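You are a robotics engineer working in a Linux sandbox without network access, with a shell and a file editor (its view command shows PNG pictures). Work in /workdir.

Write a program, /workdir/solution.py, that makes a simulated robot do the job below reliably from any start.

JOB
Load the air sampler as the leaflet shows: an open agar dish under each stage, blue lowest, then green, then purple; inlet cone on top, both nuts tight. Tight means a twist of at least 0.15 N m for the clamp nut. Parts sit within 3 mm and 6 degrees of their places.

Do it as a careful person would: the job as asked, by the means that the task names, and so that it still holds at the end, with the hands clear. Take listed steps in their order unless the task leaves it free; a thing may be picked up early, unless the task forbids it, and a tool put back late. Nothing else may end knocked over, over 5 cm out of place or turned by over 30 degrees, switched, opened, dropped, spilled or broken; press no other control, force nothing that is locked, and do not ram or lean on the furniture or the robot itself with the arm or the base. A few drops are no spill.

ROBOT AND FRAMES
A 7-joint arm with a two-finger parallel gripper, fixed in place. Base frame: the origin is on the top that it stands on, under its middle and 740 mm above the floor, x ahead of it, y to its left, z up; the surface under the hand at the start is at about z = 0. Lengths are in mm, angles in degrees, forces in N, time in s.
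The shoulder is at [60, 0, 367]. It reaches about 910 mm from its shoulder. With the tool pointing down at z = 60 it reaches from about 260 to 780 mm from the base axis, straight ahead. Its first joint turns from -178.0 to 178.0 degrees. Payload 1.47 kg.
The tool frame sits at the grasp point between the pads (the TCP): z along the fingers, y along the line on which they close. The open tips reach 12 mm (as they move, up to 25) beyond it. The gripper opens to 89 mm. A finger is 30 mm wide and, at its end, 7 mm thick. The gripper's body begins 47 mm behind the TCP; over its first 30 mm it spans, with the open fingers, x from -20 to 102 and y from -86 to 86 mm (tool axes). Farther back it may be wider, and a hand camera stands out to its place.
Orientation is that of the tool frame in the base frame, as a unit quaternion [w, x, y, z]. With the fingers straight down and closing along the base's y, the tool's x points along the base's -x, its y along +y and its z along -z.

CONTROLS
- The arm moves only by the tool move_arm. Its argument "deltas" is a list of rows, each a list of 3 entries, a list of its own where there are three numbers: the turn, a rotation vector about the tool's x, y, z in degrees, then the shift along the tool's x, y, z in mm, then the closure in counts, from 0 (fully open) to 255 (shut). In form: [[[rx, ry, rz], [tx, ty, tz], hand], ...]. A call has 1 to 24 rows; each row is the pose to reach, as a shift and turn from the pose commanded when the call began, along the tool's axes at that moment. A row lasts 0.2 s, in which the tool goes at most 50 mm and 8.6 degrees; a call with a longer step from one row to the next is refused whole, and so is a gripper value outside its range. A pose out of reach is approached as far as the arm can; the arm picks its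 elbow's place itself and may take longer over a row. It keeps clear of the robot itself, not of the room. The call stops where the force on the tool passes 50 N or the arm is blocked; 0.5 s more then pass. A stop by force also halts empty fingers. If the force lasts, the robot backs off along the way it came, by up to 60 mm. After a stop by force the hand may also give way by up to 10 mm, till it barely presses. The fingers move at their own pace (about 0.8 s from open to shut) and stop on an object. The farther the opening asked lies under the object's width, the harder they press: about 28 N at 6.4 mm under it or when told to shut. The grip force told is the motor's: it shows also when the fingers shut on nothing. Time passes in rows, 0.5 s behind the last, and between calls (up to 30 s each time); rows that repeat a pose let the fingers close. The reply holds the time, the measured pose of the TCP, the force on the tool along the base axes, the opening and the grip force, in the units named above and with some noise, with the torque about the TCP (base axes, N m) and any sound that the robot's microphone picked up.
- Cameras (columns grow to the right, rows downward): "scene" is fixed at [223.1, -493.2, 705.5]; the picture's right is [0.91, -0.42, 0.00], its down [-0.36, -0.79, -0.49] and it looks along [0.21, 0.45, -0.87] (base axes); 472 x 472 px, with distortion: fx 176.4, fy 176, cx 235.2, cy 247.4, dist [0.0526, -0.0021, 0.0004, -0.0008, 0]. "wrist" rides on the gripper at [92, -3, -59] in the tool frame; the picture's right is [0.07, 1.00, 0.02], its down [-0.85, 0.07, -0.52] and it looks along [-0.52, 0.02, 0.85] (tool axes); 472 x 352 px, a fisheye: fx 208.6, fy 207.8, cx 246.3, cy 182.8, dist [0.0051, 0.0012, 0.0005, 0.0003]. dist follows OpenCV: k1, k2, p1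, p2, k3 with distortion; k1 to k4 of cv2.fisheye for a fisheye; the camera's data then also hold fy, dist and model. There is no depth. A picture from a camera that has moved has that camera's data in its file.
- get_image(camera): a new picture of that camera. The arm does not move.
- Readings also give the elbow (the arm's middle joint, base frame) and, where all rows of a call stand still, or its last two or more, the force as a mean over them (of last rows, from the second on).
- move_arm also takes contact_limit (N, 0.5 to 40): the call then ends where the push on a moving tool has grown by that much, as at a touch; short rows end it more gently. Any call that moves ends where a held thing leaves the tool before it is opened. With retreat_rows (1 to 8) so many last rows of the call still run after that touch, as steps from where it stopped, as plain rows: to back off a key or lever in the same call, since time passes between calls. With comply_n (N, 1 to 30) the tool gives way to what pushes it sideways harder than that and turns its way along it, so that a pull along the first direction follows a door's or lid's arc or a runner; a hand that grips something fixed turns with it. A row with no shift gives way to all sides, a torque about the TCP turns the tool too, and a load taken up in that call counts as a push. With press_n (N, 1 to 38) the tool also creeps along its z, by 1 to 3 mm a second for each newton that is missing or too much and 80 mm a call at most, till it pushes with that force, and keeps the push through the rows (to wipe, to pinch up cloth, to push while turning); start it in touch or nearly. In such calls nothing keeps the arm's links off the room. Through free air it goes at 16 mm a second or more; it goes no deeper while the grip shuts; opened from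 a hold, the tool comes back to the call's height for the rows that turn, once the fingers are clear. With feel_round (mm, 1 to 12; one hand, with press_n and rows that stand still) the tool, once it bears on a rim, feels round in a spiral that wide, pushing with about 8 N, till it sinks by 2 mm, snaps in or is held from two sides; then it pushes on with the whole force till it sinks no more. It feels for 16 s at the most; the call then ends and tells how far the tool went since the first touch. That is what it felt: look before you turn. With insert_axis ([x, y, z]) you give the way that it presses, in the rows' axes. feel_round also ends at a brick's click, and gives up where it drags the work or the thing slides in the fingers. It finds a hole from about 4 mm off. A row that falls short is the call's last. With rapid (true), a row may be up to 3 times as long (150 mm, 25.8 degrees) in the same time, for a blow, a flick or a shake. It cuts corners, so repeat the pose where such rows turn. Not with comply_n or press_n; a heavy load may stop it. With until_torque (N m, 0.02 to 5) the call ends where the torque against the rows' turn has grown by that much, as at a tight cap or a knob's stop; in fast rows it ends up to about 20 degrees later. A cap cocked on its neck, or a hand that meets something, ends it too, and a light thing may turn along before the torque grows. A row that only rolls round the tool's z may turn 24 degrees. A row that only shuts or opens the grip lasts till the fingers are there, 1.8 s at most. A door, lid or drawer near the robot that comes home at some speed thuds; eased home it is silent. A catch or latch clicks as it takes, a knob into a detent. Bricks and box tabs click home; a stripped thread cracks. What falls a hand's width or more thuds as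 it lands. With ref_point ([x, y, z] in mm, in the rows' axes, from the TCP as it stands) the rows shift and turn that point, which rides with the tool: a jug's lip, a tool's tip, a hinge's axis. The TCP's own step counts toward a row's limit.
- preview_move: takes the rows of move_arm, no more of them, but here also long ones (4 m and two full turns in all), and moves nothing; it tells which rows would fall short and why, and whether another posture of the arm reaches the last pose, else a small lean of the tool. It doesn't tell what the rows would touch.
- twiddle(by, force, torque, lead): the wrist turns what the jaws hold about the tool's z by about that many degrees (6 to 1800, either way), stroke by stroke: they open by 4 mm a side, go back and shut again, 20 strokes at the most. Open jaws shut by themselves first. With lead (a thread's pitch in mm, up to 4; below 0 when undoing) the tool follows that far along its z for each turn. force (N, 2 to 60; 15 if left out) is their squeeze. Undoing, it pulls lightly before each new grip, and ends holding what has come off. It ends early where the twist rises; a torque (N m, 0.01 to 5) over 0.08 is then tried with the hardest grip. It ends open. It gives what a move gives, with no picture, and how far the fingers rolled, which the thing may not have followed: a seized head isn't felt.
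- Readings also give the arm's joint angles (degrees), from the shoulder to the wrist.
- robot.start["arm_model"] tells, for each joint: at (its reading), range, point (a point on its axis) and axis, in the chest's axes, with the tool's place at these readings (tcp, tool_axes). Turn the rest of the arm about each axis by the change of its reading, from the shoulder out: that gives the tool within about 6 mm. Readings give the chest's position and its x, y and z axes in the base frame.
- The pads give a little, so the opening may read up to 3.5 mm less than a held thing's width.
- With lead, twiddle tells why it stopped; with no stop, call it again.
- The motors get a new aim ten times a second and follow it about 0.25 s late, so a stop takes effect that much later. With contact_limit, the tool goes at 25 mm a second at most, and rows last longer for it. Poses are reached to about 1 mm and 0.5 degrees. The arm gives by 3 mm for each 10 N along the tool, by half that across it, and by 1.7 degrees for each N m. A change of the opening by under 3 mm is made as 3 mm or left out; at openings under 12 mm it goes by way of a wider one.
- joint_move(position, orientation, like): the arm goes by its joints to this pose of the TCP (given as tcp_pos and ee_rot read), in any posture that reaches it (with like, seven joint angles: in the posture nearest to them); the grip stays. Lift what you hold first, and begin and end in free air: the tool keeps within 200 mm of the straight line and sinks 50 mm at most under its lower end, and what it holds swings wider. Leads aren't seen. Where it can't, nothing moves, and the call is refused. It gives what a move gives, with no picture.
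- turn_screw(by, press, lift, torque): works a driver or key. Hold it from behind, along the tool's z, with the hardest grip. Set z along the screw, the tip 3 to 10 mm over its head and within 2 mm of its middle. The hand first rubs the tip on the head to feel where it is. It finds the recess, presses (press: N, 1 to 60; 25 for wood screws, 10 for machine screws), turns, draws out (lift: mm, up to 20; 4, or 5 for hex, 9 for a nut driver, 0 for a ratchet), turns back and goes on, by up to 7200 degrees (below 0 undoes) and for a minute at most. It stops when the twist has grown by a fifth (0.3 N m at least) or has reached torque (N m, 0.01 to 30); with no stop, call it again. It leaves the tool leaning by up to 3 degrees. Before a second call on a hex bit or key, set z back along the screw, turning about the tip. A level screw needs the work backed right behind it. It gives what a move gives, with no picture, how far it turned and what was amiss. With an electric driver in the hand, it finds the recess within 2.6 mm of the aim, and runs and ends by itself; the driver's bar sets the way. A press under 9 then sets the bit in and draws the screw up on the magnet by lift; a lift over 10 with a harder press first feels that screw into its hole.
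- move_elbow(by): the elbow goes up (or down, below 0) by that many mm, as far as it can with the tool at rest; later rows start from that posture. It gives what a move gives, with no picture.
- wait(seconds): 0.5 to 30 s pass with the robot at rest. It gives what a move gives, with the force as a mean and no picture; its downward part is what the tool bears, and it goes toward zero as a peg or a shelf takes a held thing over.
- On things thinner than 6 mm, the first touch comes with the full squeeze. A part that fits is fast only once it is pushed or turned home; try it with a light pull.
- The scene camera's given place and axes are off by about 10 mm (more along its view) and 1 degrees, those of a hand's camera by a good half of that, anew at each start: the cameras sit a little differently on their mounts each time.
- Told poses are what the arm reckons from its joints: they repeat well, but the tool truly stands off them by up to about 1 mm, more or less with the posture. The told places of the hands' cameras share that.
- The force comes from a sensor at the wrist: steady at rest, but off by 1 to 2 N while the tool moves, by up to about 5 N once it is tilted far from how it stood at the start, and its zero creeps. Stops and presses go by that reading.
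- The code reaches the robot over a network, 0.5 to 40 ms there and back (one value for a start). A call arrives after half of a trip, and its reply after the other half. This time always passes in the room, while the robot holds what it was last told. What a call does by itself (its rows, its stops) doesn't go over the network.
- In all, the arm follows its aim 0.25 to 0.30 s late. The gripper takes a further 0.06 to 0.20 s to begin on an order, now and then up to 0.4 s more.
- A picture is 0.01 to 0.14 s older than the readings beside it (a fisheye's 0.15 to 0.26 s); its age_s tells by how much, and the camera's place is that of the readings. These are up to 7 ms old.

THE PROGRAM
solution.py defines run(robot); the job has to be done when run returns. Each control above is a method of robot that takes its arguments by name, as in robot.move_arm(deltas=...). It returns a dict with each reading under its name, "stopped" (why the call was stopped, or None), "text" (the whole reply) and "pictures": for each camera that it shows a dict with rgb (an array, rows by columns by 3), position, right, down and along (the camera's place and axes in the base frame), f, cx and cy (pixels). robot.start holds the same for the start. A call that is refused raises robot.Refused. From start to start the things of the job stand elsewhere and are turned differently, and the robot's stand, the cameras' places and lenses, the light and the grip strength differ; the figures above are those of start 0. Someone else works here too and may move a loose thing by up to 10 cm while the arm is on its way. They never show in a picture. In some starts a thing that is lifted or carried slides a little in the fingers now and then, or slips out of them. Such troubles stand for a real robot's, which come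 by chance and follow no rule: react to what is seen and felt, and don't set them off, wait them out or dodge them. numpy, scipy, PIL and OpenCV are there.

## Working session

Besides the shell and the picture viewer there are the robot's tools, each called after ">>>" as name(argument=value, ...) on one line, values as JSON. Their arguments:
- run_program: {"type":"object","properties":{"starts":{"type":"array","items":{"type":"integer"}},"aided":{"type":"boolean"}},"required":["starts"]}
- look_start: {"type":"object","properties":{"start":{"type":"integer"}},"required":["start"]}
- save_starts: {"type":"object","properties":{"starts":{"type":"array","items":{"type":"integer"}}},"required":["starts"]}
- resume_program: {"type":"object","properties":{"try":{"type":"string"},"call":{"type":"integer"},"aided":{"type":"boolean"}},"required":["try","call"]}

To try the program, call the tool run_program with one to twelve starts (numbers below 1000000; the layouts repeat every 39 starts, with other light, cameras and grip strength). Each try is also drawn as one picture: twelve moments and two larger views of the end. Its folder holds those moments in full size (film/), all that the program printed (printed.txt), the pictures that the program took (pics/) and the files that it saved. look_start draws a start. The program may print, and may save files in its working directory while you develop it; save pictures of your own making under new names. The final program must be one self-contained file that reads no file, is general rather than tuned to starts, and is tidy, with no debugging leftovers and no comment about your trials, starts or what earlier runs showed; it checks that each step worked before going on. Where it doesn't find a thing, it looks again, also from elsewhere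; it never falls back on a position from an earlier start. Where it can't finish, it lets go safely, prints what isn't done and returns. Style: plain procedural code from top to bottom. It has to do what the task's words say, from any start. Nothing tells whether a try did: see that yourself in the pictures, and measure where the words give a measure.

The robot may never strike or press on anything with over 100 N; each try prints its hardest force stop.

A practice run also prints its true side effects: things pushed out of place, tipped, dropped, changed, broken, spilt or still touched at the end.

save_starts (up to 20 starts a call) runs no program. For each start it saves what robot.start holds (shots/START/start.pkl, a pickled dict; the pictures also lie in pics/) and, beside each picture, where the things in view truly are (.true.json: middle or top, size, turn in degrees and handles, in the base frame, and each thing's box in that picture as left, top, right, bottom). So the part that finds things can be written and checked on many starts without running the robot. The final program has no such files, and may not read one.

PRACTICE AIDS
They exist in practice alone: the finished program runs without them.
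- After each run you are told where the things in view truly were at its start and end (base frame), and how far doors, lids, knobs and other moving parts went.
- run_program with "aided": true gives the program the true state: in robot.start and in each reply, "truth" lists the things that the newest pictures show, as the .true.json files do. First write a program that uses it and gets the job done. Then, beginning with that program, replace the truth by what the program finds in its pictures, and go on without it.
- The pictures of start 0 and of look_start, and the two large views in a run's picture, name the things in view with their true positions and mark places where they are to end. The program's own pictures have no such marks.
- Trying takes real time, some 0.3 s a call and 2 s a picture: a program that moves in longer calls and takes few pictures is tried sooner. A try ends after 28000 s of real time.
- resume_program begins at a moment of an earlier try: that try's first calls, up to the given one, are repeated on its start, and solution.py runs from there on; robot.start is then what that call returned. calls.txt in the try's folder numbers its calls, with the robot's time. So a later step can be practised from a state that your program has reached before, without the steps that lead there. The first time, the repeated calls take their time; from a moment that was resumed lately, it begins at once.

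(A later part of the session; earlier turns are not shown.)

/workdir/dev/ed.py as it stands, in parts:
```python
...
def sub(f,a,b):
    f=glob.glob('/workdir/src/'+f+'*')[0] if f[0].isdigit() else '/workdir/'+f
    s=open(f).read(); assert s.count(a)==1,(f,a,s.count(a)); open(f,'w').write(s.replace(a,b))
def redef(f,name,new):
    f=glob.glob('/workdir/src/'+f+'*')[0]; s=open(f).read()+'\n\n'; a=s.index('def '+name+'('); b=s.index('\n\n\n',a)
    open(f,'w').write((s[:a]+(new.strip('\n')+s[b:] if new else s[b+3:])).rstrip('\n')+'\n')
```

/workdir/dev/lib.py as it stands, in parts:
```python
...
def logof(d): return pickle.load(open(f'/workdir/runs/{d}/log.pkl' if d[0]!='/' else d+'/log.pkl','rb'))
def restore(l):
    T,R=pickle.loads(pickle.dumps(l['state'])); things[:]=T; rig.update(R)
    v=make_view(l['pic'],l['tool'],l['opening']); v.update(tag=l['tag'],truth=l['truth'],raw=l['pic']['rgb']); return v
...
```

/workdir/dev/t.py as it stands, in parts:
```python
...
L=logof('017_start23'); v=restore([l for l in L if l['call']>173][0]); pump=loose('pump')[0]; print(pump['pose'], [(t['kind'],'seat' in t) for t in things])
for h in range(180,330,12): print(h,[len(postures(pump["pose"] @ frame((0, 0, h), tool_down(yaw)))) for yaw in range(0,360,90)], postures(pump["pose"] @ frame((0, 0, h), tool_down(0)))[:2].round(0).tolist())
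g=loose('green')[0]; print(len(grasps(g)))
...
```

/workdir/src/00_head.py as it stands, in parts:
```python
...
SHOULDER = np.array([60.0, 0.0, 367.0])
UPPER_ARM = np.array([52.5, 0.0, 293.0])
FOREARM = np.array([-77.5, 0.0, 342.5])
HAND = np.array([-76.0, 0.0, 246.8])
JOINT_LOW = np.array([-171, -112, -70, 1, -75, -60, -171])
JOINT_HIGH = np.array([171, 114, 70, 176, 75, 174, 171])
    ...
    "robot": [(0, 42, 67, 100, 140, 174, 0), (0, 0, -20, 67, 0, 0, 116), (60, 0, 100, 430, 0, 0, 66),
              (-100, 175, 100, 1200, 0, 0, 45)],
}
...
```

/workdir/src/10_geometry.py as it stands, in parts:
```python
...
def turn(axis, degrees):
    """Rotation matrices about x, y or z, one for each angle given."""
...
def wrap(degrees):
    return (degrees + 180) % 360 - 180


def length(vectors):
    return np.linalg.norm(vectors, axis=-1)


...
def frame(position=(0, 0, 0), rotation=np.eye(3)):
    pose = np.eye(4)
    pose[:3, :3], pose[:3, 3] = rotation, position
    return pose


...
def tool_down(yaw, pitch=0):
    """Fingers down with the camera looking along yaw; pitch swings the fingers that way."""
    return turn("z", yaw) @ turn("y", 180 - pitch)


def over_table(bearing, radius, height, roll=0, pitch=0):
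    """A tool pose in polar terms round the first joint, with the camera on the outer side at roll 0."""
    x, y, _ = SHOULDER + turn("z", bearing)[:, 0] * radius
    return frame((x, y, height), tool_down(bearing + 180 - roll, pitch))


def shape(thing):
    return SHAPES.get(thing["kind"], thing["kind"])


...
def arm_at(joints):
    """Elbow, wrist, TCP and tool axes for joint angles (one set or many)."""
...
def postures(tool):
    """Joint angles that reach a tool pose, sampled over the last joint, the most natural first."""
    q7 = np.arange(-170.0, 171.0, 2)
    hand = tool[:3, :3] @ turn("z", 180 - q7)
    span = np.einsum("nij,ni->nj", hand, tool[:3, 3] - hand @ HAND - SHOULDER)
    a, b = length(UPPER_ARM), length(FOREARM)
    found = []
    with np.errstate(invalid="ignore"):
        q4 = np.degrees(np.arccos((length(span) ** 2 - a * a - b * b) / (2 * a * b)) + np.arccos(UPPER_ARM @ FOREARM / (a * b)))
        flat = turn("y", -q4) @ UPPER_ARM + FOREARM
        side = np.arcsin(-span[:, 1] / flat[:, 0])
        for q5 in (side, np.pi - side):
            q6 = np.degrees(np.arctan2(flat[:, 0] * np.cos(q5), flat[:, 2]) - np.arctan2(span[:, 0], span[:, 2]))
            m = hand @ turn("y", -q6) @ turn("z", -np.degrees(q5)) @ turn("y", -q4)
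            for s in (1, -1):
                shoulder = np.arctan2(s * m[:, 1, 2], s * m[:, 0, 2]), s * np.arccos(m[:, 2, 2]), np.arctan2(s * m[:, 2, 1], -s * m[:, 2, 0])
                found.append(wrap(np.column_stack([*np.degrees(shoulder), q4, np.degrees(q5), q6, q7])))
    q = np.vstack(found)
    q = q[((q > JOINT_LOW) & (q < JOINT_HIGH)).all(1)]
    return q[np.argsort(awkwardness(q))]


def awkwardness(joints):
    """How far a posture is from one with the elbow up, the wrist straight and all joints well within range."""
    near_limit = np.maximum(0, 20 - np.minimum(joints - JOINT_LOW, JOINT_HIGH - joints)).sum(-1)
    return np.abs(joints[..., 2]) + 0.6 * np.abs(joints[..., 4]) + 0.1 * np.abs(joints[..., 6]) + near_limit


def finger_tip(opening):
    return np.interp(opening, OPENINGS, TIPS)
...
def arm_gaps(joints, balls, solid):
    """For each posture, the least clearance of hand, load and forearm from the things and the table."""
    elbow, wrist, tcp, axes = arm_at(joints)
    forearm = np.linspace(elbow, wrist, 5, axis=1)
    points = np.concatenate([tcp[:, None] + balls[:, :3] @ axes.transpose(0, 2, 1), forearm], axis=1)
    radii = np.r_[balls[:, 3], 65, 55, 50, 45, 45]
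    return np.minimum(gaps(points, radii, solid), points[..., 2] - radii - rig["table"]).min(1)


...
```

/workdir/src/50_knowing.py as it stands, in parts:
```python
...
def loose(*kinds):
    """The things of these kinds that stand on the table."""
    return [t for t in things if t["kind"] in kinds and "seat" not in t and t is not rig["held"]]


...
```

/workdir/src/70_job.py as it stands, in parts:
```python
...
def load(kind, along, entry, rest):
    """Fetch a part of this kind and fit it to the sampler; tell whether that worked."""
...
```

```bash
cd /workdir && cat src/60_handling.py
```

```text
# ---------------------------------------------------------------- taking and setting down

def pick(thing):
    """Take a part from the table and lift it; give the way it was taken, or None if it is not in the hand."""
    planned = thing["pose"]
    for way in grasps(thing)[:8]:
        set_jaws(way["opening"])
        if not travel(way["joints"]):
            continue
        view = look()
        check_neighbours(thing, view)
        if not recognise(thing, view):
            find_again(thing)
            return None
        change = thing["pose"] @ np.linalg.inv(planned)
        hover, tool, *out = (change @ pose for pose in (way["hover"], way["tool"], *way["exit"]))
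        if apart(tool, way["tool"]) > 12 or abs(heading(change[:3, 0])) > 12:
            return None
        if sweep_gap([hover, tool], hand_balls(way["opening"]), obstacles(thing)) < 1:
            return None
        if in_reach([tool] + out):
            return way if grip(thing, view, hover, tool, out) else None
    find_again(thing)
    return None


def grip(thing, first_view, hover, tool, out):
    """Go down round a part, with a last look on the way, close on it and bring it out; tell whether it is held."""
    width, seen = GRIPS[shape(thing)][0], thing["pose"]
    glide(tool @ frame((0, 0, -60)))
    glide(tool @ frame((0, 0, -GRIPS[shape(thing)][2] - 12)), 5, contact_limit=5)
    view = look()
    if recognise(thing, view) and apart(thing["pose"], seen) < 4:
        fit([thing], [first_view, view], (3, 3, 0.6, 0.01, 0.01, 3), (3, 2, 2, 1.5, 1.5))
        change = thing["pose"] @ np.linalg.inv(seen)
        glide(change @ tool @ frame((0, 0, -6)), 4, contact_limit=5)
        glide(change @ tool, 2, contact_limit=4)
        if length(way_to(change @ tool)[1]) < 2.5:
            opening = rig["opening"]
            if abs(set_jaws(width - (5 if thing["kind"] == "dish" else 8)) - width + 1) < 3 and rig["reading"]["grasp_force"] > 8:
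                hold(thing)
                if all(glide(change @ pose, 15) for pose in out) and rig["held"]:
                    return True
            let_go(opening)
    glide(hover)
    return False


def hold(thing):
    """Note that a part is in the hand, drawn to the middle by the fingers."""
    in_hand = np.linalg.inv(tool_now()) @ thing["pose"]
    rig.update({"held": thing, "in hand": moved(in_hand, (0, -in_hand[1, 3], 0))})


def let_go(opening):
    rig["held"] = None
    set_jaws(opening)


def see_in_hand(view):
    """Find how the held part sits between the fingers, also after it has slid or swung; tell whether it shows."""
    thing = rig["held"]
    if not thing:
        return False
    eared = shape(thing) in EARED
    pads = view["tool"] @ frame((0, 0, finger_tip(view["opening"]) - GRIPS[shape(thing)][2] / 2))
    pivot = np.linalg.inv(thing["pose"]) @ pads
    best, change, shows = -1, np.zeros(6), False
    for k, jolt in enumerate([change, *np.random.default_rng(0).normal(0, (2.5, 0, 2.5, 0, 4, 3 * eared), (30, 6))]):
        thing["pose"] = pads @ nudge((change + jolt) * (1, 0, 1, 0, 1, 1) if k % 2 else jolt * (1.5, 0, 1.5, 0, 0, 1)) @ np.linalg.inv(pivot)
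        fit([thing], [view], (3, 0.1, 3, 0.1, 0.1, 0.1 + 5 * eared), (8, 6, 4), pivot)
        fit([thing], [view], (5, 0.15, 5, 0.3, 8, 0.1 + 5 * eared), (3, 2, 2, 1.5), pivot)
        found = change_of(np.linalg.inv(pads) @ thing["pose"] @ pivot)
        score = likeness(thing, view) - 0.015 * length(found)
        if score > best + 0.01:
            best, change, shows = score, found, likeness(thing, view) > 0.4
    if not eared and abs(change[0]) < 1.6:
        sight = placed(np.linalg.inv(pads), camera(view)[:3, 3])
        change[:3] -= sight * change[0] / sight[0]
    thing["pose"] = pads @ nudge(change * shows) @ np.linalg.inv(pivot)
    rig["in hand"] = np.linalg.inv(view["tool"]) @ thing["pose"]
    return shows


def carry(targets, lift):
    """Bring the held part to a height over the handiest of some poses; give that pose, or None."""
    balls, solid, ways = hand_balls(GRIPS[shape(rig["held"])][0] + 10), obstacles(), []
    for target in targets:
        tool = target @ np.linalg.inv(rig["in hand"])
        room = sweep_gap([moved(tool, (0, 0, lift)), moved(tool, (0, 0, 6))], balls, solid)
        way = best_descent(moved(tool, (0, 0, lift)), tool, balls, solid) if room > 1 else None
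        if way:
            ways.append((way["cost"] + 600 / (min(room, 16) + 1), way, target))
    for _, way, target in sorted(ways, key=lambda found: found[0])[:5]:
        if rig["held"] and travel(way["joints"]) and rig["held"] and in_reach([way["tool"]]):
            return target
    return None


def lower(target, height, step, force, gain=1.0):
    """Bring the held part to a height over a pose, or into touch before that; give the height that it reached.

    The gain is the share of its sideways miss that is made good on the way.
    """
    tool = moved(target, (0, 0, height)) @ np.linalg.inv(rig["in hand"])
    straight = moved(tool_now(), (0, 0, (tool - tool_now())[2, 3]))
    glide(straight @ nudge(gain * change_of(np.linalg.inv(straight) @ tool)), step, contact_limit=force)
    return (tool_now() @ rig["in hand"] - target)[2, 3]


def free_places():
    """Places on the table amid the things but clear of them, where a part can be taken from straight above."""
    points = np.array([over_table(b, r, rig["table"])[:3, 3] for b in range(-100, 101, 3) for r in range(290, 560, 20)])
    inside = np.array([cv2.pointPolygonTest(rig["work area"], point[:2].tolist(), True) for point in points])
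    merit = np.minimum(gaps(points + (0, 0, 8), 0, obstacles()), 115) + np.minimum(inside - 30, 0) - length(points - tool_now()[:3, 3]) / 25
    places = []
    for _ in range(6):
        places.append(points[merit.argmax()])
        merit[length(points - places[-1]) < 60] = -np.inf
    return places


def park():
    """Stand the held part on a free place of the table, or failing that on whatever is under it, and draw the hand back."""
    thing = rig["held"]
    for place in free_places():
        target = carry([upright(*place, yaw) for yaw in range(0, 360, 20)], 70)
        if target is not None:
            view = look()
            see_in_hand(view)
            check_neighbours(thing, view)
            if rig["held"] and lower(target, 8, 5, 4) < 10 and rig["held"] and lower(target, -5, 1.5, 3) < 6:
                break
            lower(target, 70, 25, 20)
        if not rig["held"]:
            return
    else:
        glide(moved(tool_now(), (0, 0, rig["table"] - 5 - thing["pose"][2, 3])), 3, contact_limit=3)
    let_go(GRIPS[shape(thing)][0] + 16)
    glide(tool_now() @ frame((0, 0, -75)))
    thing["pose"] = on_table(thing["pose"])


def side_force():
    """What pushes the tool sideways, beyond what the sensor read in free air."""
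    return np.subtract(rig["reading"]["wrist_force"], rig["idle force"]) * (1, 1, 0)


def line_up(target, height):
    """Bring the held part to a height over a pose, as nearly onto its line as it will go without bearing on a rod."""
    if (tool_now() @ rig["in hand"] - target)[2, 3] > height + 9:
        lower(target, height + 5, 5, 5)
    for above in (0.6, 0.3, 0):
        lower(target, height + above, 1.5, 8, 0.8)
        if apart(tool_now() @ rig["in hand"], target) < 0.5 or length(side_force()) > 1.2:
            break
    for _ in range(3):
        push = length(side_force())
        if push > 1.2:
            glide(moved(tool_now(), side_force() / push * min(0.9 + 0.4 * push, 2.5)), 1.5)


def feel_down(target, top, bottom, enough, touches):
    """Lower the held part through a narrow stretch by light touches, each time where it is likeliest to pass.

    The heights count from the target; tell whether the part got lower than enough.
    """
    twist = 3 * (shape(rig["held"]) in EARED)
    aims = np.mgrid[-4:4.1:0.25, -4:4.1:0.25, 0:1, -twist:twist + 0.1:0.5].reshape(4, -1).T
    doubt = np.column_stack([aims[:, :3] @ target[:3, :3].T @ tool_now()[:3, :2] * (0.6, 1), aims[:, 3]])
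    chance, height = 1 / (1 + length(doubt) ** 2) ** 1.5, top
    for touch in range(touches):
        aim = aims[chance.argmax()]
        line_up(target @ upright(*aim), height + 2)
        height = lower(target, bottom, 0.6, min(2 + 0.25 * touch, 3), 0)
        if height < enough or not rig["held"]:
            return bool(rig["held"])
        blocked = change_of(np.linalg.inv(target) @ rig["held"]["pose"])[[0, 1, 2, 5]] * (1, 1, 0, bool(twist))
        entered = height < top - 2.5
        chance *= 1 - 0.8 * np.exp(-(length(aims - blocked) / (0.7 if entered else 1.2)) ** 4)
        chance *= 1 - 0.5 * np.exp(-length(aims - aim) ** 4)
        if entered:
            chance *= 0.1 + np.exp(-(length(aims - blocked) / 2) ** 4)
    return False


def feel_home(target, top, touches):
    """Lower the held part from over a pose into it; a stage has to pass both the rods' shoulders and the dish's rim."""
    thing = rig["held"]
    if shape(thing) != "stage":
        return feel_down(target, top, -3, min(top / 2, 3), touches)
    if not feel_down(target, top, top - 19, top - 17.5, touches):
        return False
    on_rods = upright(*thing["pose"][:2, 3], target[2, 3], heading(thing["pose"][:3, 0]))
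    return feel_down(on_rods, 10, -3, 4, 2 * touches)


def insert(along, entry, rest):
    """Set the held part into its seat on the sampler; tell whether it sits there."""
    thing, pump = rig["held"], loose("pump")[0]
    yaws = range(0, 360, 180 if shape(thing) in EARED else 5)
    target = carry([pump["pose"] @ upright(along, 0, rest, yaw) for yaw in yaws], OVER_RODS - rest)
    if target is None:
        return False
    seat = np.linalg.inv(pump["pose"]) @ target
    for touches in (5, 8, 12):
        view = look()
        rig["idle force"] = rig["reading"]["wrist_force"]
        if not see_in_hand(view) or not pump_in_place(view):
            break
        if feel_home(target, entry - rest, touches) and seated(thing, seat, look()):
            return True
        if not rig["held"]:
            break
        glide(moved(tool_now(), (0, 0, OVER_RODS - (thing["pose"] - pump["pose"])[2, 3])), 4)
    if rig["held"]:
        return False
    let_go(GRIPS[shape(thing)][0] + 12)
    withdraw()
    return seated(thing, seat, look())


def pump_in_place(view):
    """Whether the pump still stands where it was measured."""
    pump = loose("pump")[0]
    known = pump["pose"]
    fit([pump], [view])
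    there = likeness(pump, view) > 0.3 and apart(pump["pose"], known) < 4
    pump["pose"] = known
    return there


def seated(thing, seat, view):
    """Whether a picture shows a part level in its seat; if so, it counts as a part of the sampler from then on."""
    known, target, held = thing["pose"], loose("pump")[0]["pose"] @ seat, thing is rig["held"]
    thing["pose"] = known if held else target
    fit([thing], [view], (2, 2, 0.5, 2, 2, 3), (7, 5, 4, 3, 2, 2, 1.5, 1.5))
    there = likeness(thing, view) > 0.38 and length((thing["pose"] - target)[:3, 3]) < 3 + 2 * held and lean(thing["pose"]) < 5
    thing.update(pose=target if there else known, seat=seat)
    if not there:
        del thing["seat"]
    return there


def release(thing):
    """Leave the held part in its seat, a nut run down to just above the cone; tell whether it stays there."""
    if thing["kind"] == "nut":
        thing["seat"] = moved(thing["seat"], (0, 0, -screw(THREAD - 0.5)[0]))
    else:
        let_go(GRIPS[shape(thing)][0] + 12)
    withdraw()
    return seated(thing, thing["seat"], look())


def screw(turns):
    """Turn the nut between the fingers until it is tight or has made so many turns; give the turns made and the twist reached."""
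    rig["held"], made = None, 0
    while made < turns - 0.05:
        reply = call("twiddle", by=min(1800, 360 * (turns - made)), lead=1, torque=TIGHT)
        rig["opening"] = reply["opening"]
        made += reply["fingers rolled"] / 360
        if reply["stopped"] or reply["fingers rolled"] < 6:
            told = re.search(r"at about ([0-9.]+) N m", str(reply["stopped"]))
            return made, float(told[1]) if told else TIGHT * ("rose to the torque" in str(reply["stopped"]))
    return made, 0


def tighten(nut):
    """Put the fingers round a nut on its rod and screw it tight; give the turns made and the twist reached."""
    set_jaws(GRIPS["nut"][0] + 11)
    balls, solid = hand_balls(rig["opening"]), obstacles(nut)
    tools = [grasp_pose(nut, heading(loose("pump")[0]["pose"][:3, 0]) + yaw, 0) for yaw in (0, 180)]
    ways = [best_descent(moved(tool, (0, 0, 55)), tool, balls, solid) for tool in tools]
    for way in sorted(filter(None, ways), key=lambda way: way["cost"]):
        if travel(way["joints"]) and pump_in_place(look()):
            result = screw(THREAD + 3) if glide(way["tool"], 4, contact_limit=5) else (0, 0)
            withdraw()
            return result
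    return 0, 0


def withdraw():
    """Lift the open hand straight off the sampler."""
    follow_pump()
    glide(moved(tool_now(), (0, 0, 12)), 5, contact_limit=8)
    glide(moved(tool_now(), (0, 0, rig["table"] + 235 - tool_now()[2, 3])))
```

```bash
cd /workdir && cat dev/build.sh dev/trace.py dev/truth.py dev/resume.py dev/e3.py dev/ed.py dev/summ.py dev/tr.py dev/pics.py dev/lib.py; ls dev runs | head -150
```

```text
#!/bin/bash
# usage: build.sh [extra files appended]
cd /workdir; cat src/[0-9]*.py "$@" > solution.py


# ======== development trace (never part of the final file)
import pickle, time, traceback
np.set_printoptions(suppress=True, precision=1, linewidth=200)
LOG=[]; DEPTH=[0]; NCALL=[0]; TRUE={}
def _v(T): return np.r_[T[:3,3],Rotation.from_matrix(T[:3,:3]).as_rotvec(degrees=True)]
def _p(T): return f"{T[:3,3]} y{heading(T[:3,0]):.1f} l{lean(T):.1f}"
OUT=[]
def say(*a): OUT.append(f"{NCALL[0]:4d} {rig['reading']['time']:6.1f} "+'  '*DEPTH[0]+' '.join(str(x) for x in a))
def _s(x):
    if isinstance(x,dict):
        if 'kind' in x: return x['kind']+'@'+_p(x['pose'])
        if 'rgb' in x: return f"view{x.get('n')}"
        if 'cost' in x: return f"way cost{x['cost']:.0f} lean{lean(x['tool']):.0f} direct={x.get('direct')}"
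    if isinstance(x,np.ndarray): return _p(x) if x.shape==(4,4) else str(x)
    if isinstance(x,tuple): return str([_s(y) for y in x])
    if isinstance(x,list): return f'[{len(x)}]'
    if isinstance(x,float): return f'{x:.2f}'
    return str(x)
def traced(name,before=False,extra=None,args=True,only=None):
    if name not in globals(): return
    f=globals()[name]
    def g(*a,**k):
        s=name+'('+(', '.join(map(_s,a[:args if type(args)==int else 9])) if args else '')+')'
        if before: say(s)
        DEPTH[0]+=1
        try: r=f(*a,**k)
        finally: DEPTH[0]-=1
        if only is None or only(r): say(name if before else s,'->',_s(r),extra(*a) if extra else '')
        return r
    globals()[name]=g
class Spy:
    def __init__(s,r): s.r=r; s.start=r.start; s.Refused=r.Refused
    def __getattr__(s,n):
        def f(**k):
            NCALL[0]+=1
            try: r=getattr(s.r,n)(**k)
            except s.r.Refused as e: say('!REFUSED',n,str(e)[:90]); raise
            odd=[l for l in r['text'].split('\n') if l and l.split(':')[0] not in('time','tcp_pos','ee_rot','wrist_force','mean force','moment','opening','grasp_force','joint angles','elbow','chest position','chest axes',"joints allow a turn about the tool's z of")]
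            if n=='get_image':
                LOG.append(dict(pic=r['pictures']['wrist'],tool=tool_now(),opening=rig['reading']['opening'],truth=r.get('truth'),q=joints_now(),call=NCALL[0],tag=' '.join(x.name for x in traceback.extract_stack() if x.name in NAMED),
                    state=pickle.loads(pickle.dumps((things,{k:v for k,v in rig.items() if k not in('robot','reading')})))))
                for t in r.get('truth') or []:
                    if t['tilt']>6 and t['name']!='leaflet' and not rig['held']: say('!TRUE TILT',t['name'],t['centre'],t['tilt'])
            elif odd and n!='preview_move' and not (len(odd)==1 and 'by as much as was asked' in odd[0]): say('!',n,' | '.join(odd)[:260],r.get('tcp_pos'),'op',r.get('opening'),'g',r.get('grasp_force'))
            return r
        return f
NAMED='survey measure_pump find_again pick grip park insert load tighten tour release seated final_check'.split()
_look=look
def look():
    v=_look(); v['n']=len(LOG)-1; return v
def _true(thing):
    c=[t for t in map(true_thing,LOG[-1]['truth'] or []) if t and t['kind']==thing['kind']]
    if not c: return ''
    t=min(c,key=lambda t:length((t['pose']-thing['pose'])[:3,3]))
    return f"ERR{(thing['pose']-t['pose'])[:3,3]} yaw{wrap(2*(heading(thing['pose'][:3,0])-heading(t['pose'][:3,0])))/2*(thing['kind'] not in('dish','nut')):.1f} tilt{t['tilt']}"
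def _F(): return f"F{rig['reading']['wrist_force']} M{rig['reading']['moment']} g{rig['reading']['grasp_force']}"+(' STOP' if rig['reading']['stopped'] else '')
for n in('load','pick','park','insert','find_again','tighten','survey','final_check'): traced(n,True)
traced('grip',args=1,extra=lambda *a:f"op{rig['reading']['opening']} "+_F())
traced('measure_pump',extra=lambda:f"{_s(loose('pump')[0])} {_true(loose('pump')[0])} mount{np.round(_v(rig['mount']),2).tolist()} table{rig['table']:.1f}")
traced('take_stock',extra=lambda v:' '.join(f"{t['kind']}{t['pose'][:2,3].round().astype(int)}{t['score']:.2f}" for t in things))
traced('recognise',extra=lambda t,v:f"{_p(t['pose'])} like{likeness(t,v):.2f} {_true(t)}")
traced('see_in_hand',extra=lambda v,*a:f"{rig['in hand'][:3,3]} swing{np.degrees(rig['in hand'][:2,2])} like{likeness(rig['held'],v):.2f} {_true(rig['held'])}" if rig['held'] else 'EMPTY')
traced('screw')
traced('feel_down',args=False,extra=lambda T,*a:f"{a} off{np.round(tool_now()[:3,:2].T@(tool_now()@rig['in hand']-T)[:3,3],2).tolist()} {np.round((tool_now()@rig['in hand']-T)[:2,3],2).tolist()}")
_lk=likeness; LAST=[0]
def likeness(t,v):
    r=_lk(t,v); LAST[0]=(r,t['pose']); return r
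traced('seated',extra=lambda t,s,v,*a:f"off{_v(np.linalg.inv(loose('pump')[0]['pose']@s)@LAST[0][1])} like{LAST[0][0]:.2f} {_true(t)}")
def _pf(v):
    p=loose('pump')[0]; k=p['pose']; fit([p],[v]); s=f"off{np.round(_v(np.linalg.inv(k)@p['pose'])[[0,1,5]],2).tolist()} like{likeness(p,v):.2f} {_true(p)}"; p['pose']=k; return s
traced('pump_in_place',extra=_pf)
traced('carry',args=False)
traced('travel',only=lambda r:not r)
traced('in_reach',only=lambda r:not r)
traced('lower',args=False,extra=lambda T,h,*a:f"of {h} miss{(tool_now()@rig['in hand']-T)[:2,3]} "+_F())
_run=run
def run(robot):
    t0=time.process_time()
    try: _run(Spy(robot))
    finally:
        say('END cpu',round(time.process_time()-t0),'pictures',len(LOG)); pickle.dump(LOG,open('log.pkl','wb')); open('trace.txt','w').write('\n'.join(OUT)+'\n')
NAMES={'blood agar dish':'dish','fine sieve stage':'blue','medium sieve stage':'green','coarse sieve stage':'purple','inlet cone':'cone','clamp nut':'nut','sampler pump':'pump','leaflet':'leaflet'}
def true_thing(t):
    k=NAMES.get(t['name'])
    if not k: return None
    P=upright(*t['centre'][:2],t['foot_top_z'][0],t['yaw'])
    if k=='leaflet':
        P=P@upright(0,0,0,90)
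        if P[:2,0]@P[:2,3]<0: P=P@upright(0,0,0,180)
        P=P@frame((-96,0,0))
    return dict(kind=k,pose=P,tilt=t['tilt'])
def merge_truth(lst,into):
    for t in lst:
        t=true_thing(t)
        if t and not any(o['kind']==t['kind'] and length(o['pose'][:3,3]-t['pose'][:3,3])<4 for o in into): into.append(t)

def take_up(robot,run_dir,view):
    L=pickle.load(open(f'/workdir/runs/{run_dir}/log.pkl','rb')); T,R=L[view]['state']; things[:]=T; rig.update(R); rig.update(robot=Spy(robot),reading=robot.start)
    return L

def run(robot):
    L=take_up(robot,'015_start7',24); t=rig['held']; rig['in hand'][:3,3]=[-.5,.3,26.5]
    call('wait',seconds=.5); P=loose('pump')[0]['pose']
    T=min((P@upright(0,0,62,y) for y in (0,180)),key=lambda T:abs(heading((np.linalg.inv(T)@t['pose'])[:3,0])))
    def rep(s): r=rig['reading']; print(s,f"t{r['time']}",(t['pose']-T)[:3,3],change_of(t['pose']@np.linalg.inv(T))[3:],'F',r['wrist_force'],'M',r['moment'],str(r['stopped'] or '')[:70])
    def mv(s,d,n=1,still=0,**k):
        d=tool_now()[:3,:3].T@np.array(d,float)
        try: call('move_arm',deltas=[row(shift=d*min(i,n)/n) for i in range(1,n+1+still)],**k); rep(s)
        except robot.Refused as e: print(s,'refused',e)
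    def truth():
        look(); print('  true',[(x['name'][:6],x['centre'],x['tilt']) for x in LOG[-1]['truth'] if length(np.array(x['centre'][:2])-P[:2,3])<20])
    rep('start'); truth()
    mv('down20',(0,0,-20),5)
    u=P[:3,0]
    for k in range(3): mv('+x',u*.7,2)
    for k in range(7): mv('-x',-u*.7,2)
    for k in range(5): mv('+x',u*.7,2)
    mv('comply still',(0,0,0),4,comply_n=1)
    mv('up',(0,0,20),5); mv('+x',u*1.5,2)
    mv('comply down',(0,0,-50),12,comply_n=1)
    mv('comply down touch',(0,0,-20),20,comply_n=1,contact_limit=4); truth()
    mv('up',(0,0,60-(t['pose']-T)[2,3]),12); mv('+x',u*1.5,2)
    mv('press+comply',(0,0,0),24,comply_n=1,press_n=3)
    mv('press',(0,0,0),24,press_n=3); truth()
    mv('feel',(0,0,0),4,press_n=4,feel_round=2); print(rig['reading']['text'][-300:]); truth()
import glob
def sub(f,a,b):
    f=glob.glob('/workdir/src/'+f+'*')[0] if f[0].isdigit() else '/workdir/'+f
    s=open(f).read(); assert s.count(a)==1,(f,a,s.count(a)); open(f,'w').write(s.replace(a,b))
def redef(f,name,new):
    f=glob.glob('/workdir/src/'+f+'*')[0]; s=open(f).read()+'\n\n'; a=s.index('def '+name+'('); b=s.index('\n\n\n',a)
    open(f,'w').write((s[:a]+(new.strip('\n')+s[b:] if new else s[b+3:])).rstrip('\n')+'\n')
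import sys,glob,re
for d in sorted(glob.glob(f'/workdir/runs/{sys.argv[1]}_*'),key=lambda d:int(d.split('start')[1])):
    out=[];n=0;odd=[]
    for l in open(d+'/trace.txt'):
        if m:=re.search(r' load\((\w+)',l): out.append(' '+m[1][:2]+':')
        if 'lower() ->' in l and 'STOP' in l: n+=1
        if 'feel_down()' in l: out.append(f"{n}{'' if 'True' in l else 'X'},"); n=0
        if 'pick -> None' in l: out.append('p!')
        if re.search(r'grip\(.*False',l): out.append('g!')
        if ' park(' in l: out.append('P'); 
        if 'park ->' in l: n=0
        if 'find_again(' in l: out.append('F')
        if 'take_stock' in l: out.append('T')
        if 'insert -> False' in l: out.append('i!')
        if re.search(r'see_in_hand.*-> False',l): out.append('h!')
        if re.search(r'seated.*-> False',l): out.append('s!')
        if re.search(r'pump_in_place.*-> False',l): out.append('m!')
        if re.search(r'recognise.*-> False',l): out.append('r!')
        if m:=re.search(r"tighten -> \['(.*)', '(.*)'\]",l): out.append(f' {m[1]}/{m[2]}')
        if ('!' in l and 'twiddle fingers' not in l) or 'travel(' in l or 'in_reach(' in l or 'sound' in l: odd.append(' '.join(l.split())[:170])
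        if 'END' in l: out.append(' t'+l.split()[1])
    print(d.split('/')[-1],''.join(out))
    for o in odd[:int(sys.argv[2]) if len(sys.argv)>2 else 4]: print('     ',o)
import sys,re
# tr.py run from to : compact trace between call numbers
a,b=int(sys.argv[2]),int(sys.argv[3]); pk=[]
for l in open(f'/workdir/runs/{sys.argv[1]}/trace.txt'):
    w=l.split()
    if not a<=int(w[0])<=b: continue
    s=' '.join(w[2:]).replace('[ ','[').replace(' ]',']')
    if s.startswith('lower()'):
        if 'STOP' in s: pk.append(re.sub(r'lower\(\) -> (\S+)\d of (\S+) miss(\[.*?\]).*',r'\1\3',s))
        continue
    if re.match(r'recognise.*-> True',s) and len(sys.argv)<5 or re.match(r'carry\(\) -> \[|park ->|pick\(|insert\(|load ->',s): continue
    if pk: print('      pecks',' '.join(pk)); pk=[]
    s=re.sub(r'@\[.*?l[\d.]+(?=[,)])','',s); s=re.sub(r' M\[.*?\]','',s); s=re.sub(r'(feel_down.*\)) off.*',r'\1',s)
    print(w[0],s[:170])
from lib import *
# pics.py run n1 n2 ... : whole pictures; nH = crop of held with outline, nP = pump outline, nS = last seated
L=logof(sys.argv[1]); ims=[]
for a in sys.argv[2:]:
    v=restore(L[int(a.rstrip('HPSh'))])
    if a[-1] in 'PS' or a[-1] in 'Hh' and rig['held']:
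        t=rig['held'] if a[-1] in 'Hh' else loose('pump')[0] if a[-1]=='P' else max((t for t in things if 'seat' in t),key=lambda t:t['seat'][2,3])
        ims.append(crop(v,placed(t['pose'],visible_edges(v,t)[:,:3]),420,label=a+' '+v['tag'],draw=a[-1]!='h'))
    else:
        im=np.ascontiguousarray(v['raw'][...,::-1]); cv2.putText(im,a+' '+v['tag'],(3,14),0,.5,(0,255,255)); ims.append(im)
mont(ims,min(4,len(ims)))
from scipy.optimize import least_squares
import glob,json,time,pickle,sys,os
for f in sorted(glob.glob('/workdir/src/[0-9]*.py'))+['/workdir/dev/truth.py']: exec(compile(open(f).read(),f,'exec'))
np.set_printoptions(suppress=True,precision=2,linewidth=190)
cv2.setNumThreads(1)
def mont(ims,w,out='/workdir/dev/v.png'):
    h=max(i.shape[0] for i in ims); W=max(i.shape[1] for i in ims)
    ims=[cv2.copyMakeBorder(i,0,h-i.shape[0],0,W-i.shape[1],cv2.BORDER_CONSTANT) for i in ims]
    while len(ims)%w: ims.append(ims[0]*0)
    cv2.imwrite(out,np.vstack([np.hstack(ims[i:i+w]) for i in range(0,len(ims),w)]))
def runs(pat='0*'):
    return sorted([d for d in glob.glob(f'/workdir/runs/{pat}') if os.path.exists(d+'/log.pkl')],key=lambda d:int(d.split('start')[1]))
def load(d):
    rig.update(mount=frame(),table=-5,held=None); things.clear()
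    L=pickle.load(open(d+'/log.pkl','rb')); T=[]; V=[]
    for l in L:
        if l['tag']=='survey' : merge_truth(l['truth'],T)
        else: merge_truth([t for t in l['truth'] if t['name']=='leaflet'],T)
        v=make_view(l['pic'],l['tool'],l['opening']); v.update(tag=l['tag'],raw=l['pic']['rgb'],truth=l['truth'],log=l); V.append(v)
    return V,T
def bgr(v,g=1): return np.ascontiguousarray(np.clip(255*(v['rgb'][...,::-1]*.55)**g,0,255).astype(np.uint8))
def vec(T): return np.r_[T[:3,3],Rotation.from_matrix(T[:3,:3]).as_rotvec(degrees=True)]
def crop(v,P,size=360,pad=10,draw=True,label='',g=.8):
    u=pixels(v,P); c=(u.max(0)+u.min(0))/2; h=(u.max(0)-u.min(0)).max()/2+pad; s=size/2/h
    im=cv2.warpAffine(bgr(v,g),np.array([[s,0,size/2-s*c[0]],[0,s,size/2-s*c[1]]]),(size,size),flags=cv2.INTER_CUBIC)
    if draw:
        for p in u: cv2.circle(im,tuple(int(round(a)) for a in size/2+s*(p-c)),1,(0,255,255),-1)
    cv2.putText(im,label,(3,14),0,.45,(0,0,255)); return im
def err(t,T):
    c=[o for o in T if o['kind']==t['kind']]
    if not c: return np.zeros(3)*np.nan
    o=min(c,key=lambda o:length((o['pose']-t['pose'])[:2,3]))
    return np.r_[(t['pose']-o['pose'])[:2,3],0 if t['kind'] in('dish','nut') else wrap(2*(heading(t['pose'][:3,0])-heading(o['pose'][:3,0])))/2]
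def refcal(d,V,dz=2.3):
    M,z=pickle.load(open(d+'/ref.pkl','rb')); v=V[0]
    rig['mount']=np.linalg.inv(v['told'])@moved(v['told']@M,-v['tool'][:3,2]*dz); rig['table']=z+dz
def logof(d): return pickle.load(open(f'/workdir/runs/{d}/log.pkl' if d[0]!='/' else d+'/log.pkl','rb'))
def restore(l):
    T,R=pickle.loads(pickle.dumps(l['state'])); things[:]=T; rig.update(R)
    v=make_view(l['pic'],l['tool'],l['opening']); v.update(tag=l['tag'],truth=l['truth'],raw=l['pic']['rgb']); return v
def true_of(t,v):
    c=[x for x in map(true_thing,v['truth'] or []) if x and x['kind']==t['kind']]
    return min(c,key=lambda x:length((x['pose']-t['pose'])[:3,3])) if c else None
dev:
a.txt
b.txt
base0.py
build.sh
cal1.py
cal2.py
cal_cone.pkl
cal_dish.pkl
cal_nut.pkl
cal_pump.pkl
cal_stage.pkl
collect.py
e1.py
e2.py
e3.py
ed.py
h0.py
h1.py
h2.py
h3.py
h4.py
h5.py
kin0.py
kin1.py
layouts.py
layouts0.png
layouts1.png
lib.py
m1.py
m2.py
m3.py
m4.py
m5.py
m_scene.jpg
m_wrist.jpg
metro.py
mont.py
p1.py
pics.py
ref.py
ref2.py
resume.py
show.sh
summ.py
t.py
t1.py
t2.py
t3.py
t4.py
t5.py
t6.py
t7.py
tr.py
trace.py
truth.py
v.png
v1.png
view.py
vis0.py

runs:
003_start0
004_start0
005_start0
006_start0
007_start0
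009_start1
009_start10
009_start12
009_start13
009_start18
009_start2
009_start22
009_start3
009_start30
009_start35
009_start6
009_start9
010_start1
011_start1
012_start1
013_start1
014_start0
014_start1
014_start2
014_start3
014_start4
014_start5
015_start10
015_start11
015_start12
015_start13
015_start14
015_start15
015_start16
015_start17
015_start6
015_start7
015_start8
015_start9
016_start7
017_start10
017_start15
017_start18
017_start19
017_start20
017_start21
017_start22
017_start23
017_start24
017_start25
017_start6
017_start7
```

View /workdir/start0/pics/000_scene.png

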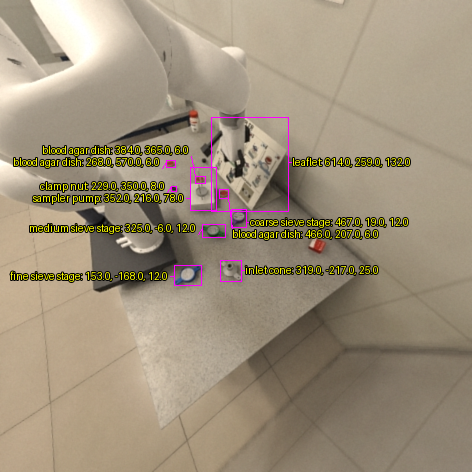

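```bash
cd /workdir && ls runs/017_start20 runs/017_start20/film runs/017_start21/film | head -60; python3 - <<'E'
import json,glob
for s in range(0,39,3):
    f=sorted(glob.glob(f'/workdir/shots/{s}/pics/*scene.json'))
    if f:
        j=json.load(open(f[0])); print(s,j.get('position'))
E
```

```text
runs/017_start20:
calls.txt
film
film.png
log.pkl
pics
printed.txt
solution.py
trace.txt

runs/017_start20/film:
00_0s.png
01_11s.png
02_17s.png
03_27s.png
04_38s.png
05_77s.png
06_83s.png
07_95s.png
08_132s.png
09_150s.png
10_158s.png
11_193s.png

runs/017_start21/film:
00_0s.png
01_22s.png
02_71s.png
03_112s.png
04_143s.png
05_177s.png
06_221s.png
07_278s.png
08_344s.png
09_484s.png
10_694s.png
11_897s.png
0 [223.1, -493.2, 705.5]
3 [56.8, -490.4, 541.5]
6 [221.1, 490.3, 705.4]
9 [219.5, -489.3, 540.0]
12 [396.9, 641.6, 703.2]
15 [402.3, -491.9, 697.7]
18 [56.3, -490.6, 543.3]
21 [394.3, -640.4, 701.6]
24 [396.4, -491.3, 699.3]
27 [56.7, 495.1, 539.4]
30 [395.3, 642.8, 696.6]
33 [394.1, -493.0, 706.3]
36 [52.8, 638.4, 704.0]
```

```bash
cd /workdir && python3 - <<'E'
import cv2,glob,numpy as np
ims=[cv2.imread(sorted(glob.glob(f'/workdir/shots/{s}/pics/*scene.png'))[0]) for s in (12,21,30,36)]
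ims+= [cv2.imread(f) for f in ['runs/017_start21/film/11_897s.png','runs/017_start20/film/11_193s.png']]
print([i.shape for i in ims])
ims=[cv2.resize(i,(int(i.shape[1]*472/i.shape[0]),472)) for i in ims]
a=np.hstack(ims[:4]); b=np.hstack(ims[4:]); w=max(a.shape[1],b.shape[1])
cv2.imwrite('dev/v.png',np.vstack([np.pad(x,((0,0),(0,w-x.shape[1]),(0,0))) for x in (a,b)]))
E
```

```text
[(472, 472, 3), (472, 472, 3), (472, 472, 3), (472, 472, 3), (400, 640, 3), (400, 640, 3)]
```

View /workdir/dev/v.png

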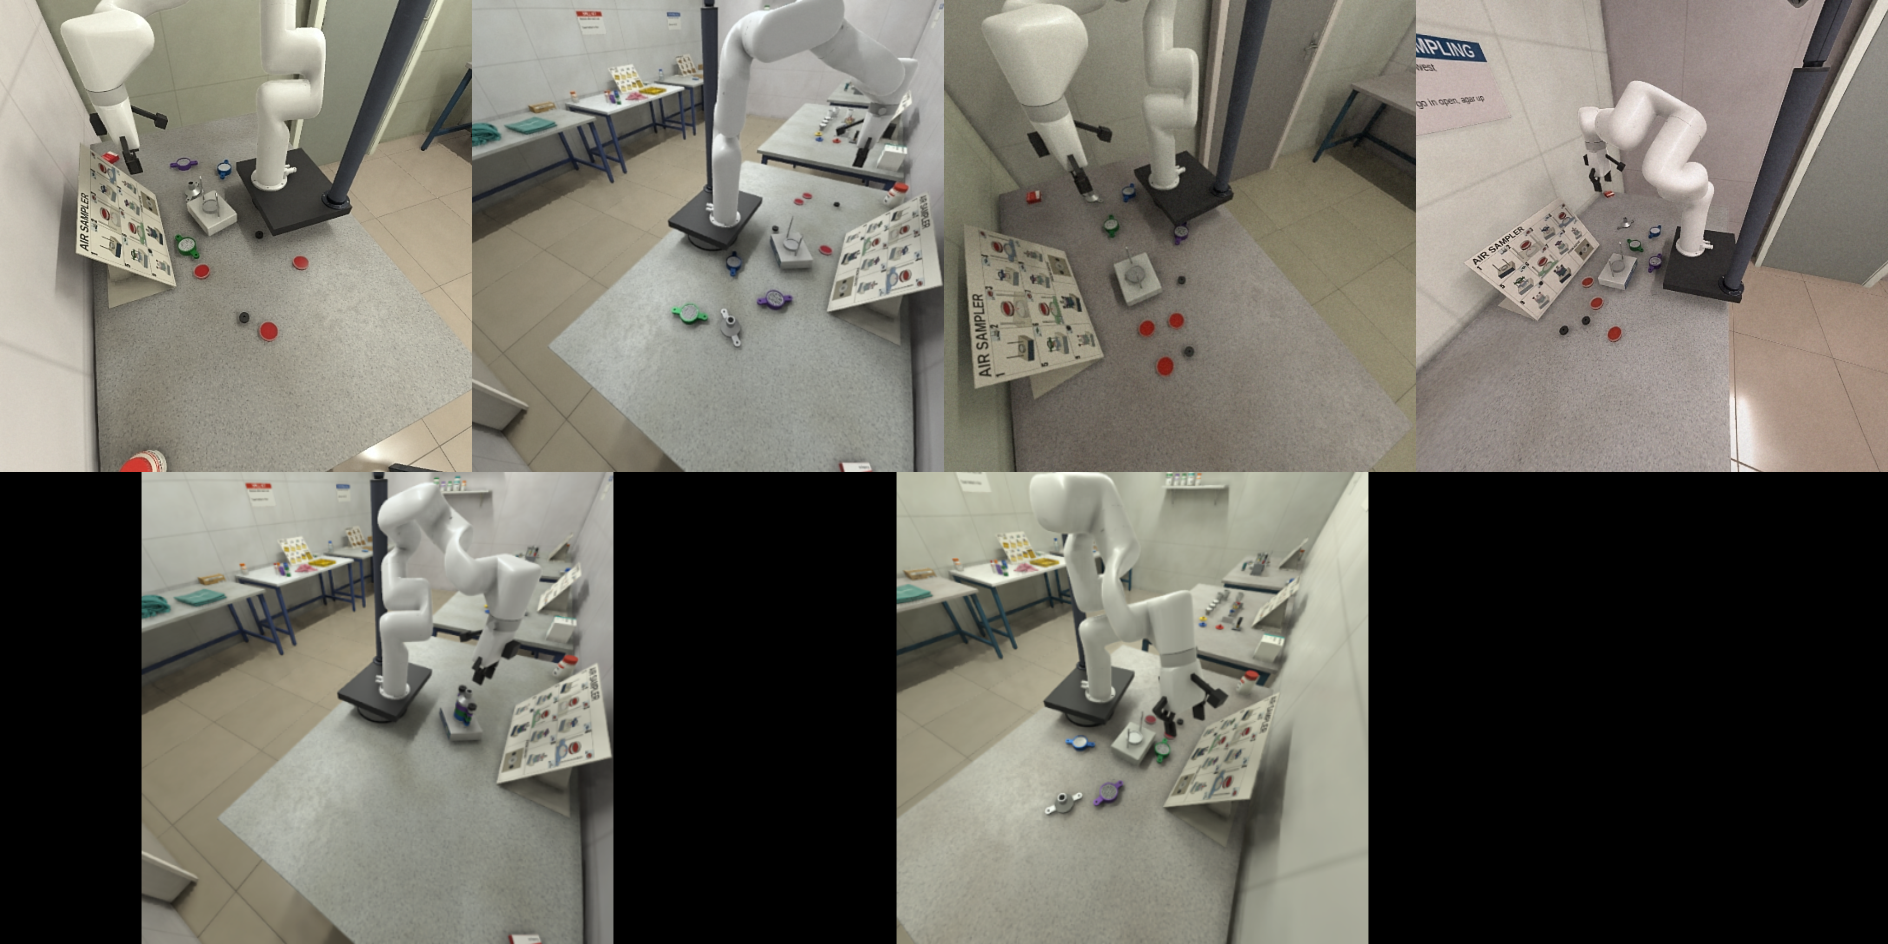

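```bash
cd /workdir && grep -h "REFUSED" runs/01[4-7]*/trace.txt | sed 's/^ *[0-9]* *[0-9.]* *//' | sort | uniq -c | sort -rn | head; grep -c REFUSED runs/01[4-7]*/trace.txt | grep -v ":0"; sed -n 1,12p runs/017_start21/calls.txt | cut -c1-250; grep -n REFUSED runs/017_start2[015]/trace.txt | cut -c1-200
```

```text
    454 !REFUSED joint_move it found no way there; nothing moved
runs/015_start10/trace.txt:1
runs/015_start15/trace.txt:450
runs/017_start10/trace.txt:1
runs/017_start15/trace.txt:1
runs/017_start24/trace.txt:1
1 0.9 s move_arm
2 2.5 s move_arm
3 6.0 s joint_move
4 7.2 s move_arm
5 9.1 s joint_move
6 11.1 s joint_move
7 12.9 s joint_move
8 13.9 s wait
9 13.9 s get_image
10 15.7 s joint_move
11 16.7 s wait
12 16.7 s get_image
```

```bash
cd /workdir/dev && cp -r ../src ../src_ctx4 && python3 - <<'E'
from ed import *
redef('10','postures','''
def joint_solutions(tool, q7):
    """The four sets of joint angles that reach a tool pose for each angle of the last joint; NaN where there are none."""
    hand = tool[:3, :3] @ turn("z", 180 - q7)
    span = np.einsum("nij,ni->nj", hand, tool[:3, 3] - hand @ HAND - SHOULDER)
    a, b = length(UPPER_ARM), length(FOREARM)
    found = []
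    with np.errstate(invalid="ignore"):
        q4 = np.degrees(np.arccos((length(span) ** 2 - a * a - b * b) / (2 * a * b)) + np.arccos(UPPER_ARM @ FOREARM / (a * b)))
        flat = turn("y", -q4) @ UPPER_ARM + FOREARM
        side = np.arcsin(-span[:, 1] / flat[:, 0])
        for q5 in (side, np.pi - side):
            q6 = np.degrees(np.arctan2(flat[:, 0] * np.cos(q5), flat[:, 2]) - np.arctan2(span[:, 0], span[:, 2]))
            m = hand @ turn("y", -q6) @ turn("z", -np.degrees(q5)) @ turn("y", -q4)
            for s in (1, -1):
                shoulder = np.arctan2(s * m[:, 1, 2], s * m[:, 0, 2]), s * np.arccos(m[:, 2, 2]), np.arctan2(s * m[:, 2, 1], -s * m[:, 2, 0])
                found.append(wrap(np.column_stack([*np.degrees(shoulder), q4, np.degrees(q5), q6, q7])))
    return np.array(found)


def postures(tool):
    """Joint angles that reach a tool pose, the most natural first; sampled more finely where the shoulder swings fast."""
    q7 = np.arange(-170.0, 171.0, 2)
    coarse = joint_solutions(tool, q7)
    fast = (np.abs(wrap(np.diff(coarse[..., 2]))) > 15).any(0)
    fine = joint_solutions(tool, np.add.outer(q7[:-1][fast], np.arange(0.1, 2, 0.1)).ravel())
    q = np.hstack([coarse, fine]).reshape(-1, 7)
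    q = q[((q > JOINT_LOW) & (q < JOINT_HIGH)).all(1)]
    return q[np.argsort(awkwardness(q))]
''')
redef('10','awkwardness','''
def awkwardness(joints):
    """How far a posture is from one with the elbow up and off the mast, the wrist straight and all joints well within range."""
    near_limit = np.maximum(0, 20 - np.minimum(joints - JOINT_LOW, JOINT_HIGH - joints)).sum(-1)
    near_mast = np.maximum(0, 130 - length(arm_at(joints)[0][..., :2] - MAST))
    return np.abs(joints) @ (0, 0, 1, 0, 0.6, 0, 0.1) + near_limit + 2 * near_mast
''')
sub('10','''    forearm = np.linspace(elbow, wrist, 5, axis=1)
''','''    forearm = np.linspace((elbow + wrist) / 2, wrist, 3, axis=1)
''')
sub('10','65, 55, 50, 45, 45]','50, 45, 45]')
sub('00','''(-100, 175, 100, 1200''','''(*MAST, 100, 1200''')
sub('00','''UPPER_ARM =''','''MAST = (-100, 175)
UPPER_ARM =''')
E
cat > p2.py <<'E'
from lib import *
L=logof('017_start23'); restore(L[-1])
t=time.time()
for h in (228,234,238,240,242,246,252):
    for yaw in (0,90):
        q=postures(loose('pump')[0]['pose']@frame((0,0,h),tool_down(yaw))); print(h,len(q),q[:1].round())
print((time.time()-t)/14)
# holes
worst=[]
for r in range(230,700,7):
    for z in range(20,400,9):
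        for b in (-48,0):
            q=postures(over_table(b,r,z,37))
            if not len(q): worst.append((r,z,b,999,0))
            else: worst.append((r,z,b,awkwardness(q[0]),length(arm_at(q[0])[0][:2]-MAST)))
w=np.array(worst); print((w[:,3]==999).sum(), w[(w[:,3]==999)&(w[:,0]<600)]); print(w[(w[:,3]>30)&(w[:,3]<999)&(w[:,2]==0)][:30]); k=w[w[:,3]<999]; print(k[np.argsort(k[:,4])[:5]])
E
python3 p2.py
```

```text
228 60 [[-22.   1.   1. 135.  -0.  44. 129.]]
228 60 [[-22.   1.   1. 135.  -0.  44.  39.]]
234 20 [[-24.   0.   3. 135.  -0.  45. 129.]]
234 20 [[-24.   0.   3. 135.  -0.  45.  39.]]
238 5 [[ -7.  -0. -14. 134.  -0.  46. 129.]]
238 5 [[ -7.  -0. -14. 134.  -0.  46.  39.]]
240 17 [[-17.  -0.  -4. 134.  -0.  46. 129.]]
240 17 [[-17.  -0.  -4. 134.  -0.  46.  39.]]
242 29 [[-18.  -1.  -2. 134.  -0.  47. 129.]]
242 29 [[-18.  -1.  -2. 134.  -0.  47.  39.]]
246 53 [[-20.  -1.  -1. 134.  -0.  47. 129.]]
246 53 [[-20.  -1.  -1. 134.  -0.  47.  39.]]
252 61 [[-20.  -2.  -1. 133.  -0.  48. 129.]]
252 61 [[-20.  -2.  -1. 133.  -0.  48.  39.]]
0.0009235654558454241
70 []
[[230.    83.     0.    65.69 258.68]
 [230.    92.     0.    73.02 235.95]
 [230.   101.     0.    73.92 215.53]
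 [230.   110.     0.    76.94 194.29]
 [230.   119.     0.    75.39 177.  ]
 [230.   128.     0.    74.27 160.83]
 [230.   137.     0.    68.28 151.9 ]
 [230.   146.     0.    62.42 145.72]
 [230.   155.     0.    51.7  149.3 ]
 [237.    83.     0.    30.2  268.7 ]]
[[230.   173.   -48.    51.1  117.23]
 [237.   182.   -48.    49.14 117.28]
 [244.   191.   -48.    45.84 117.97]
 [251.   200.   -48.    41.43 119.22]
 [258.   209.   -48.    36.05 120.93]]
```

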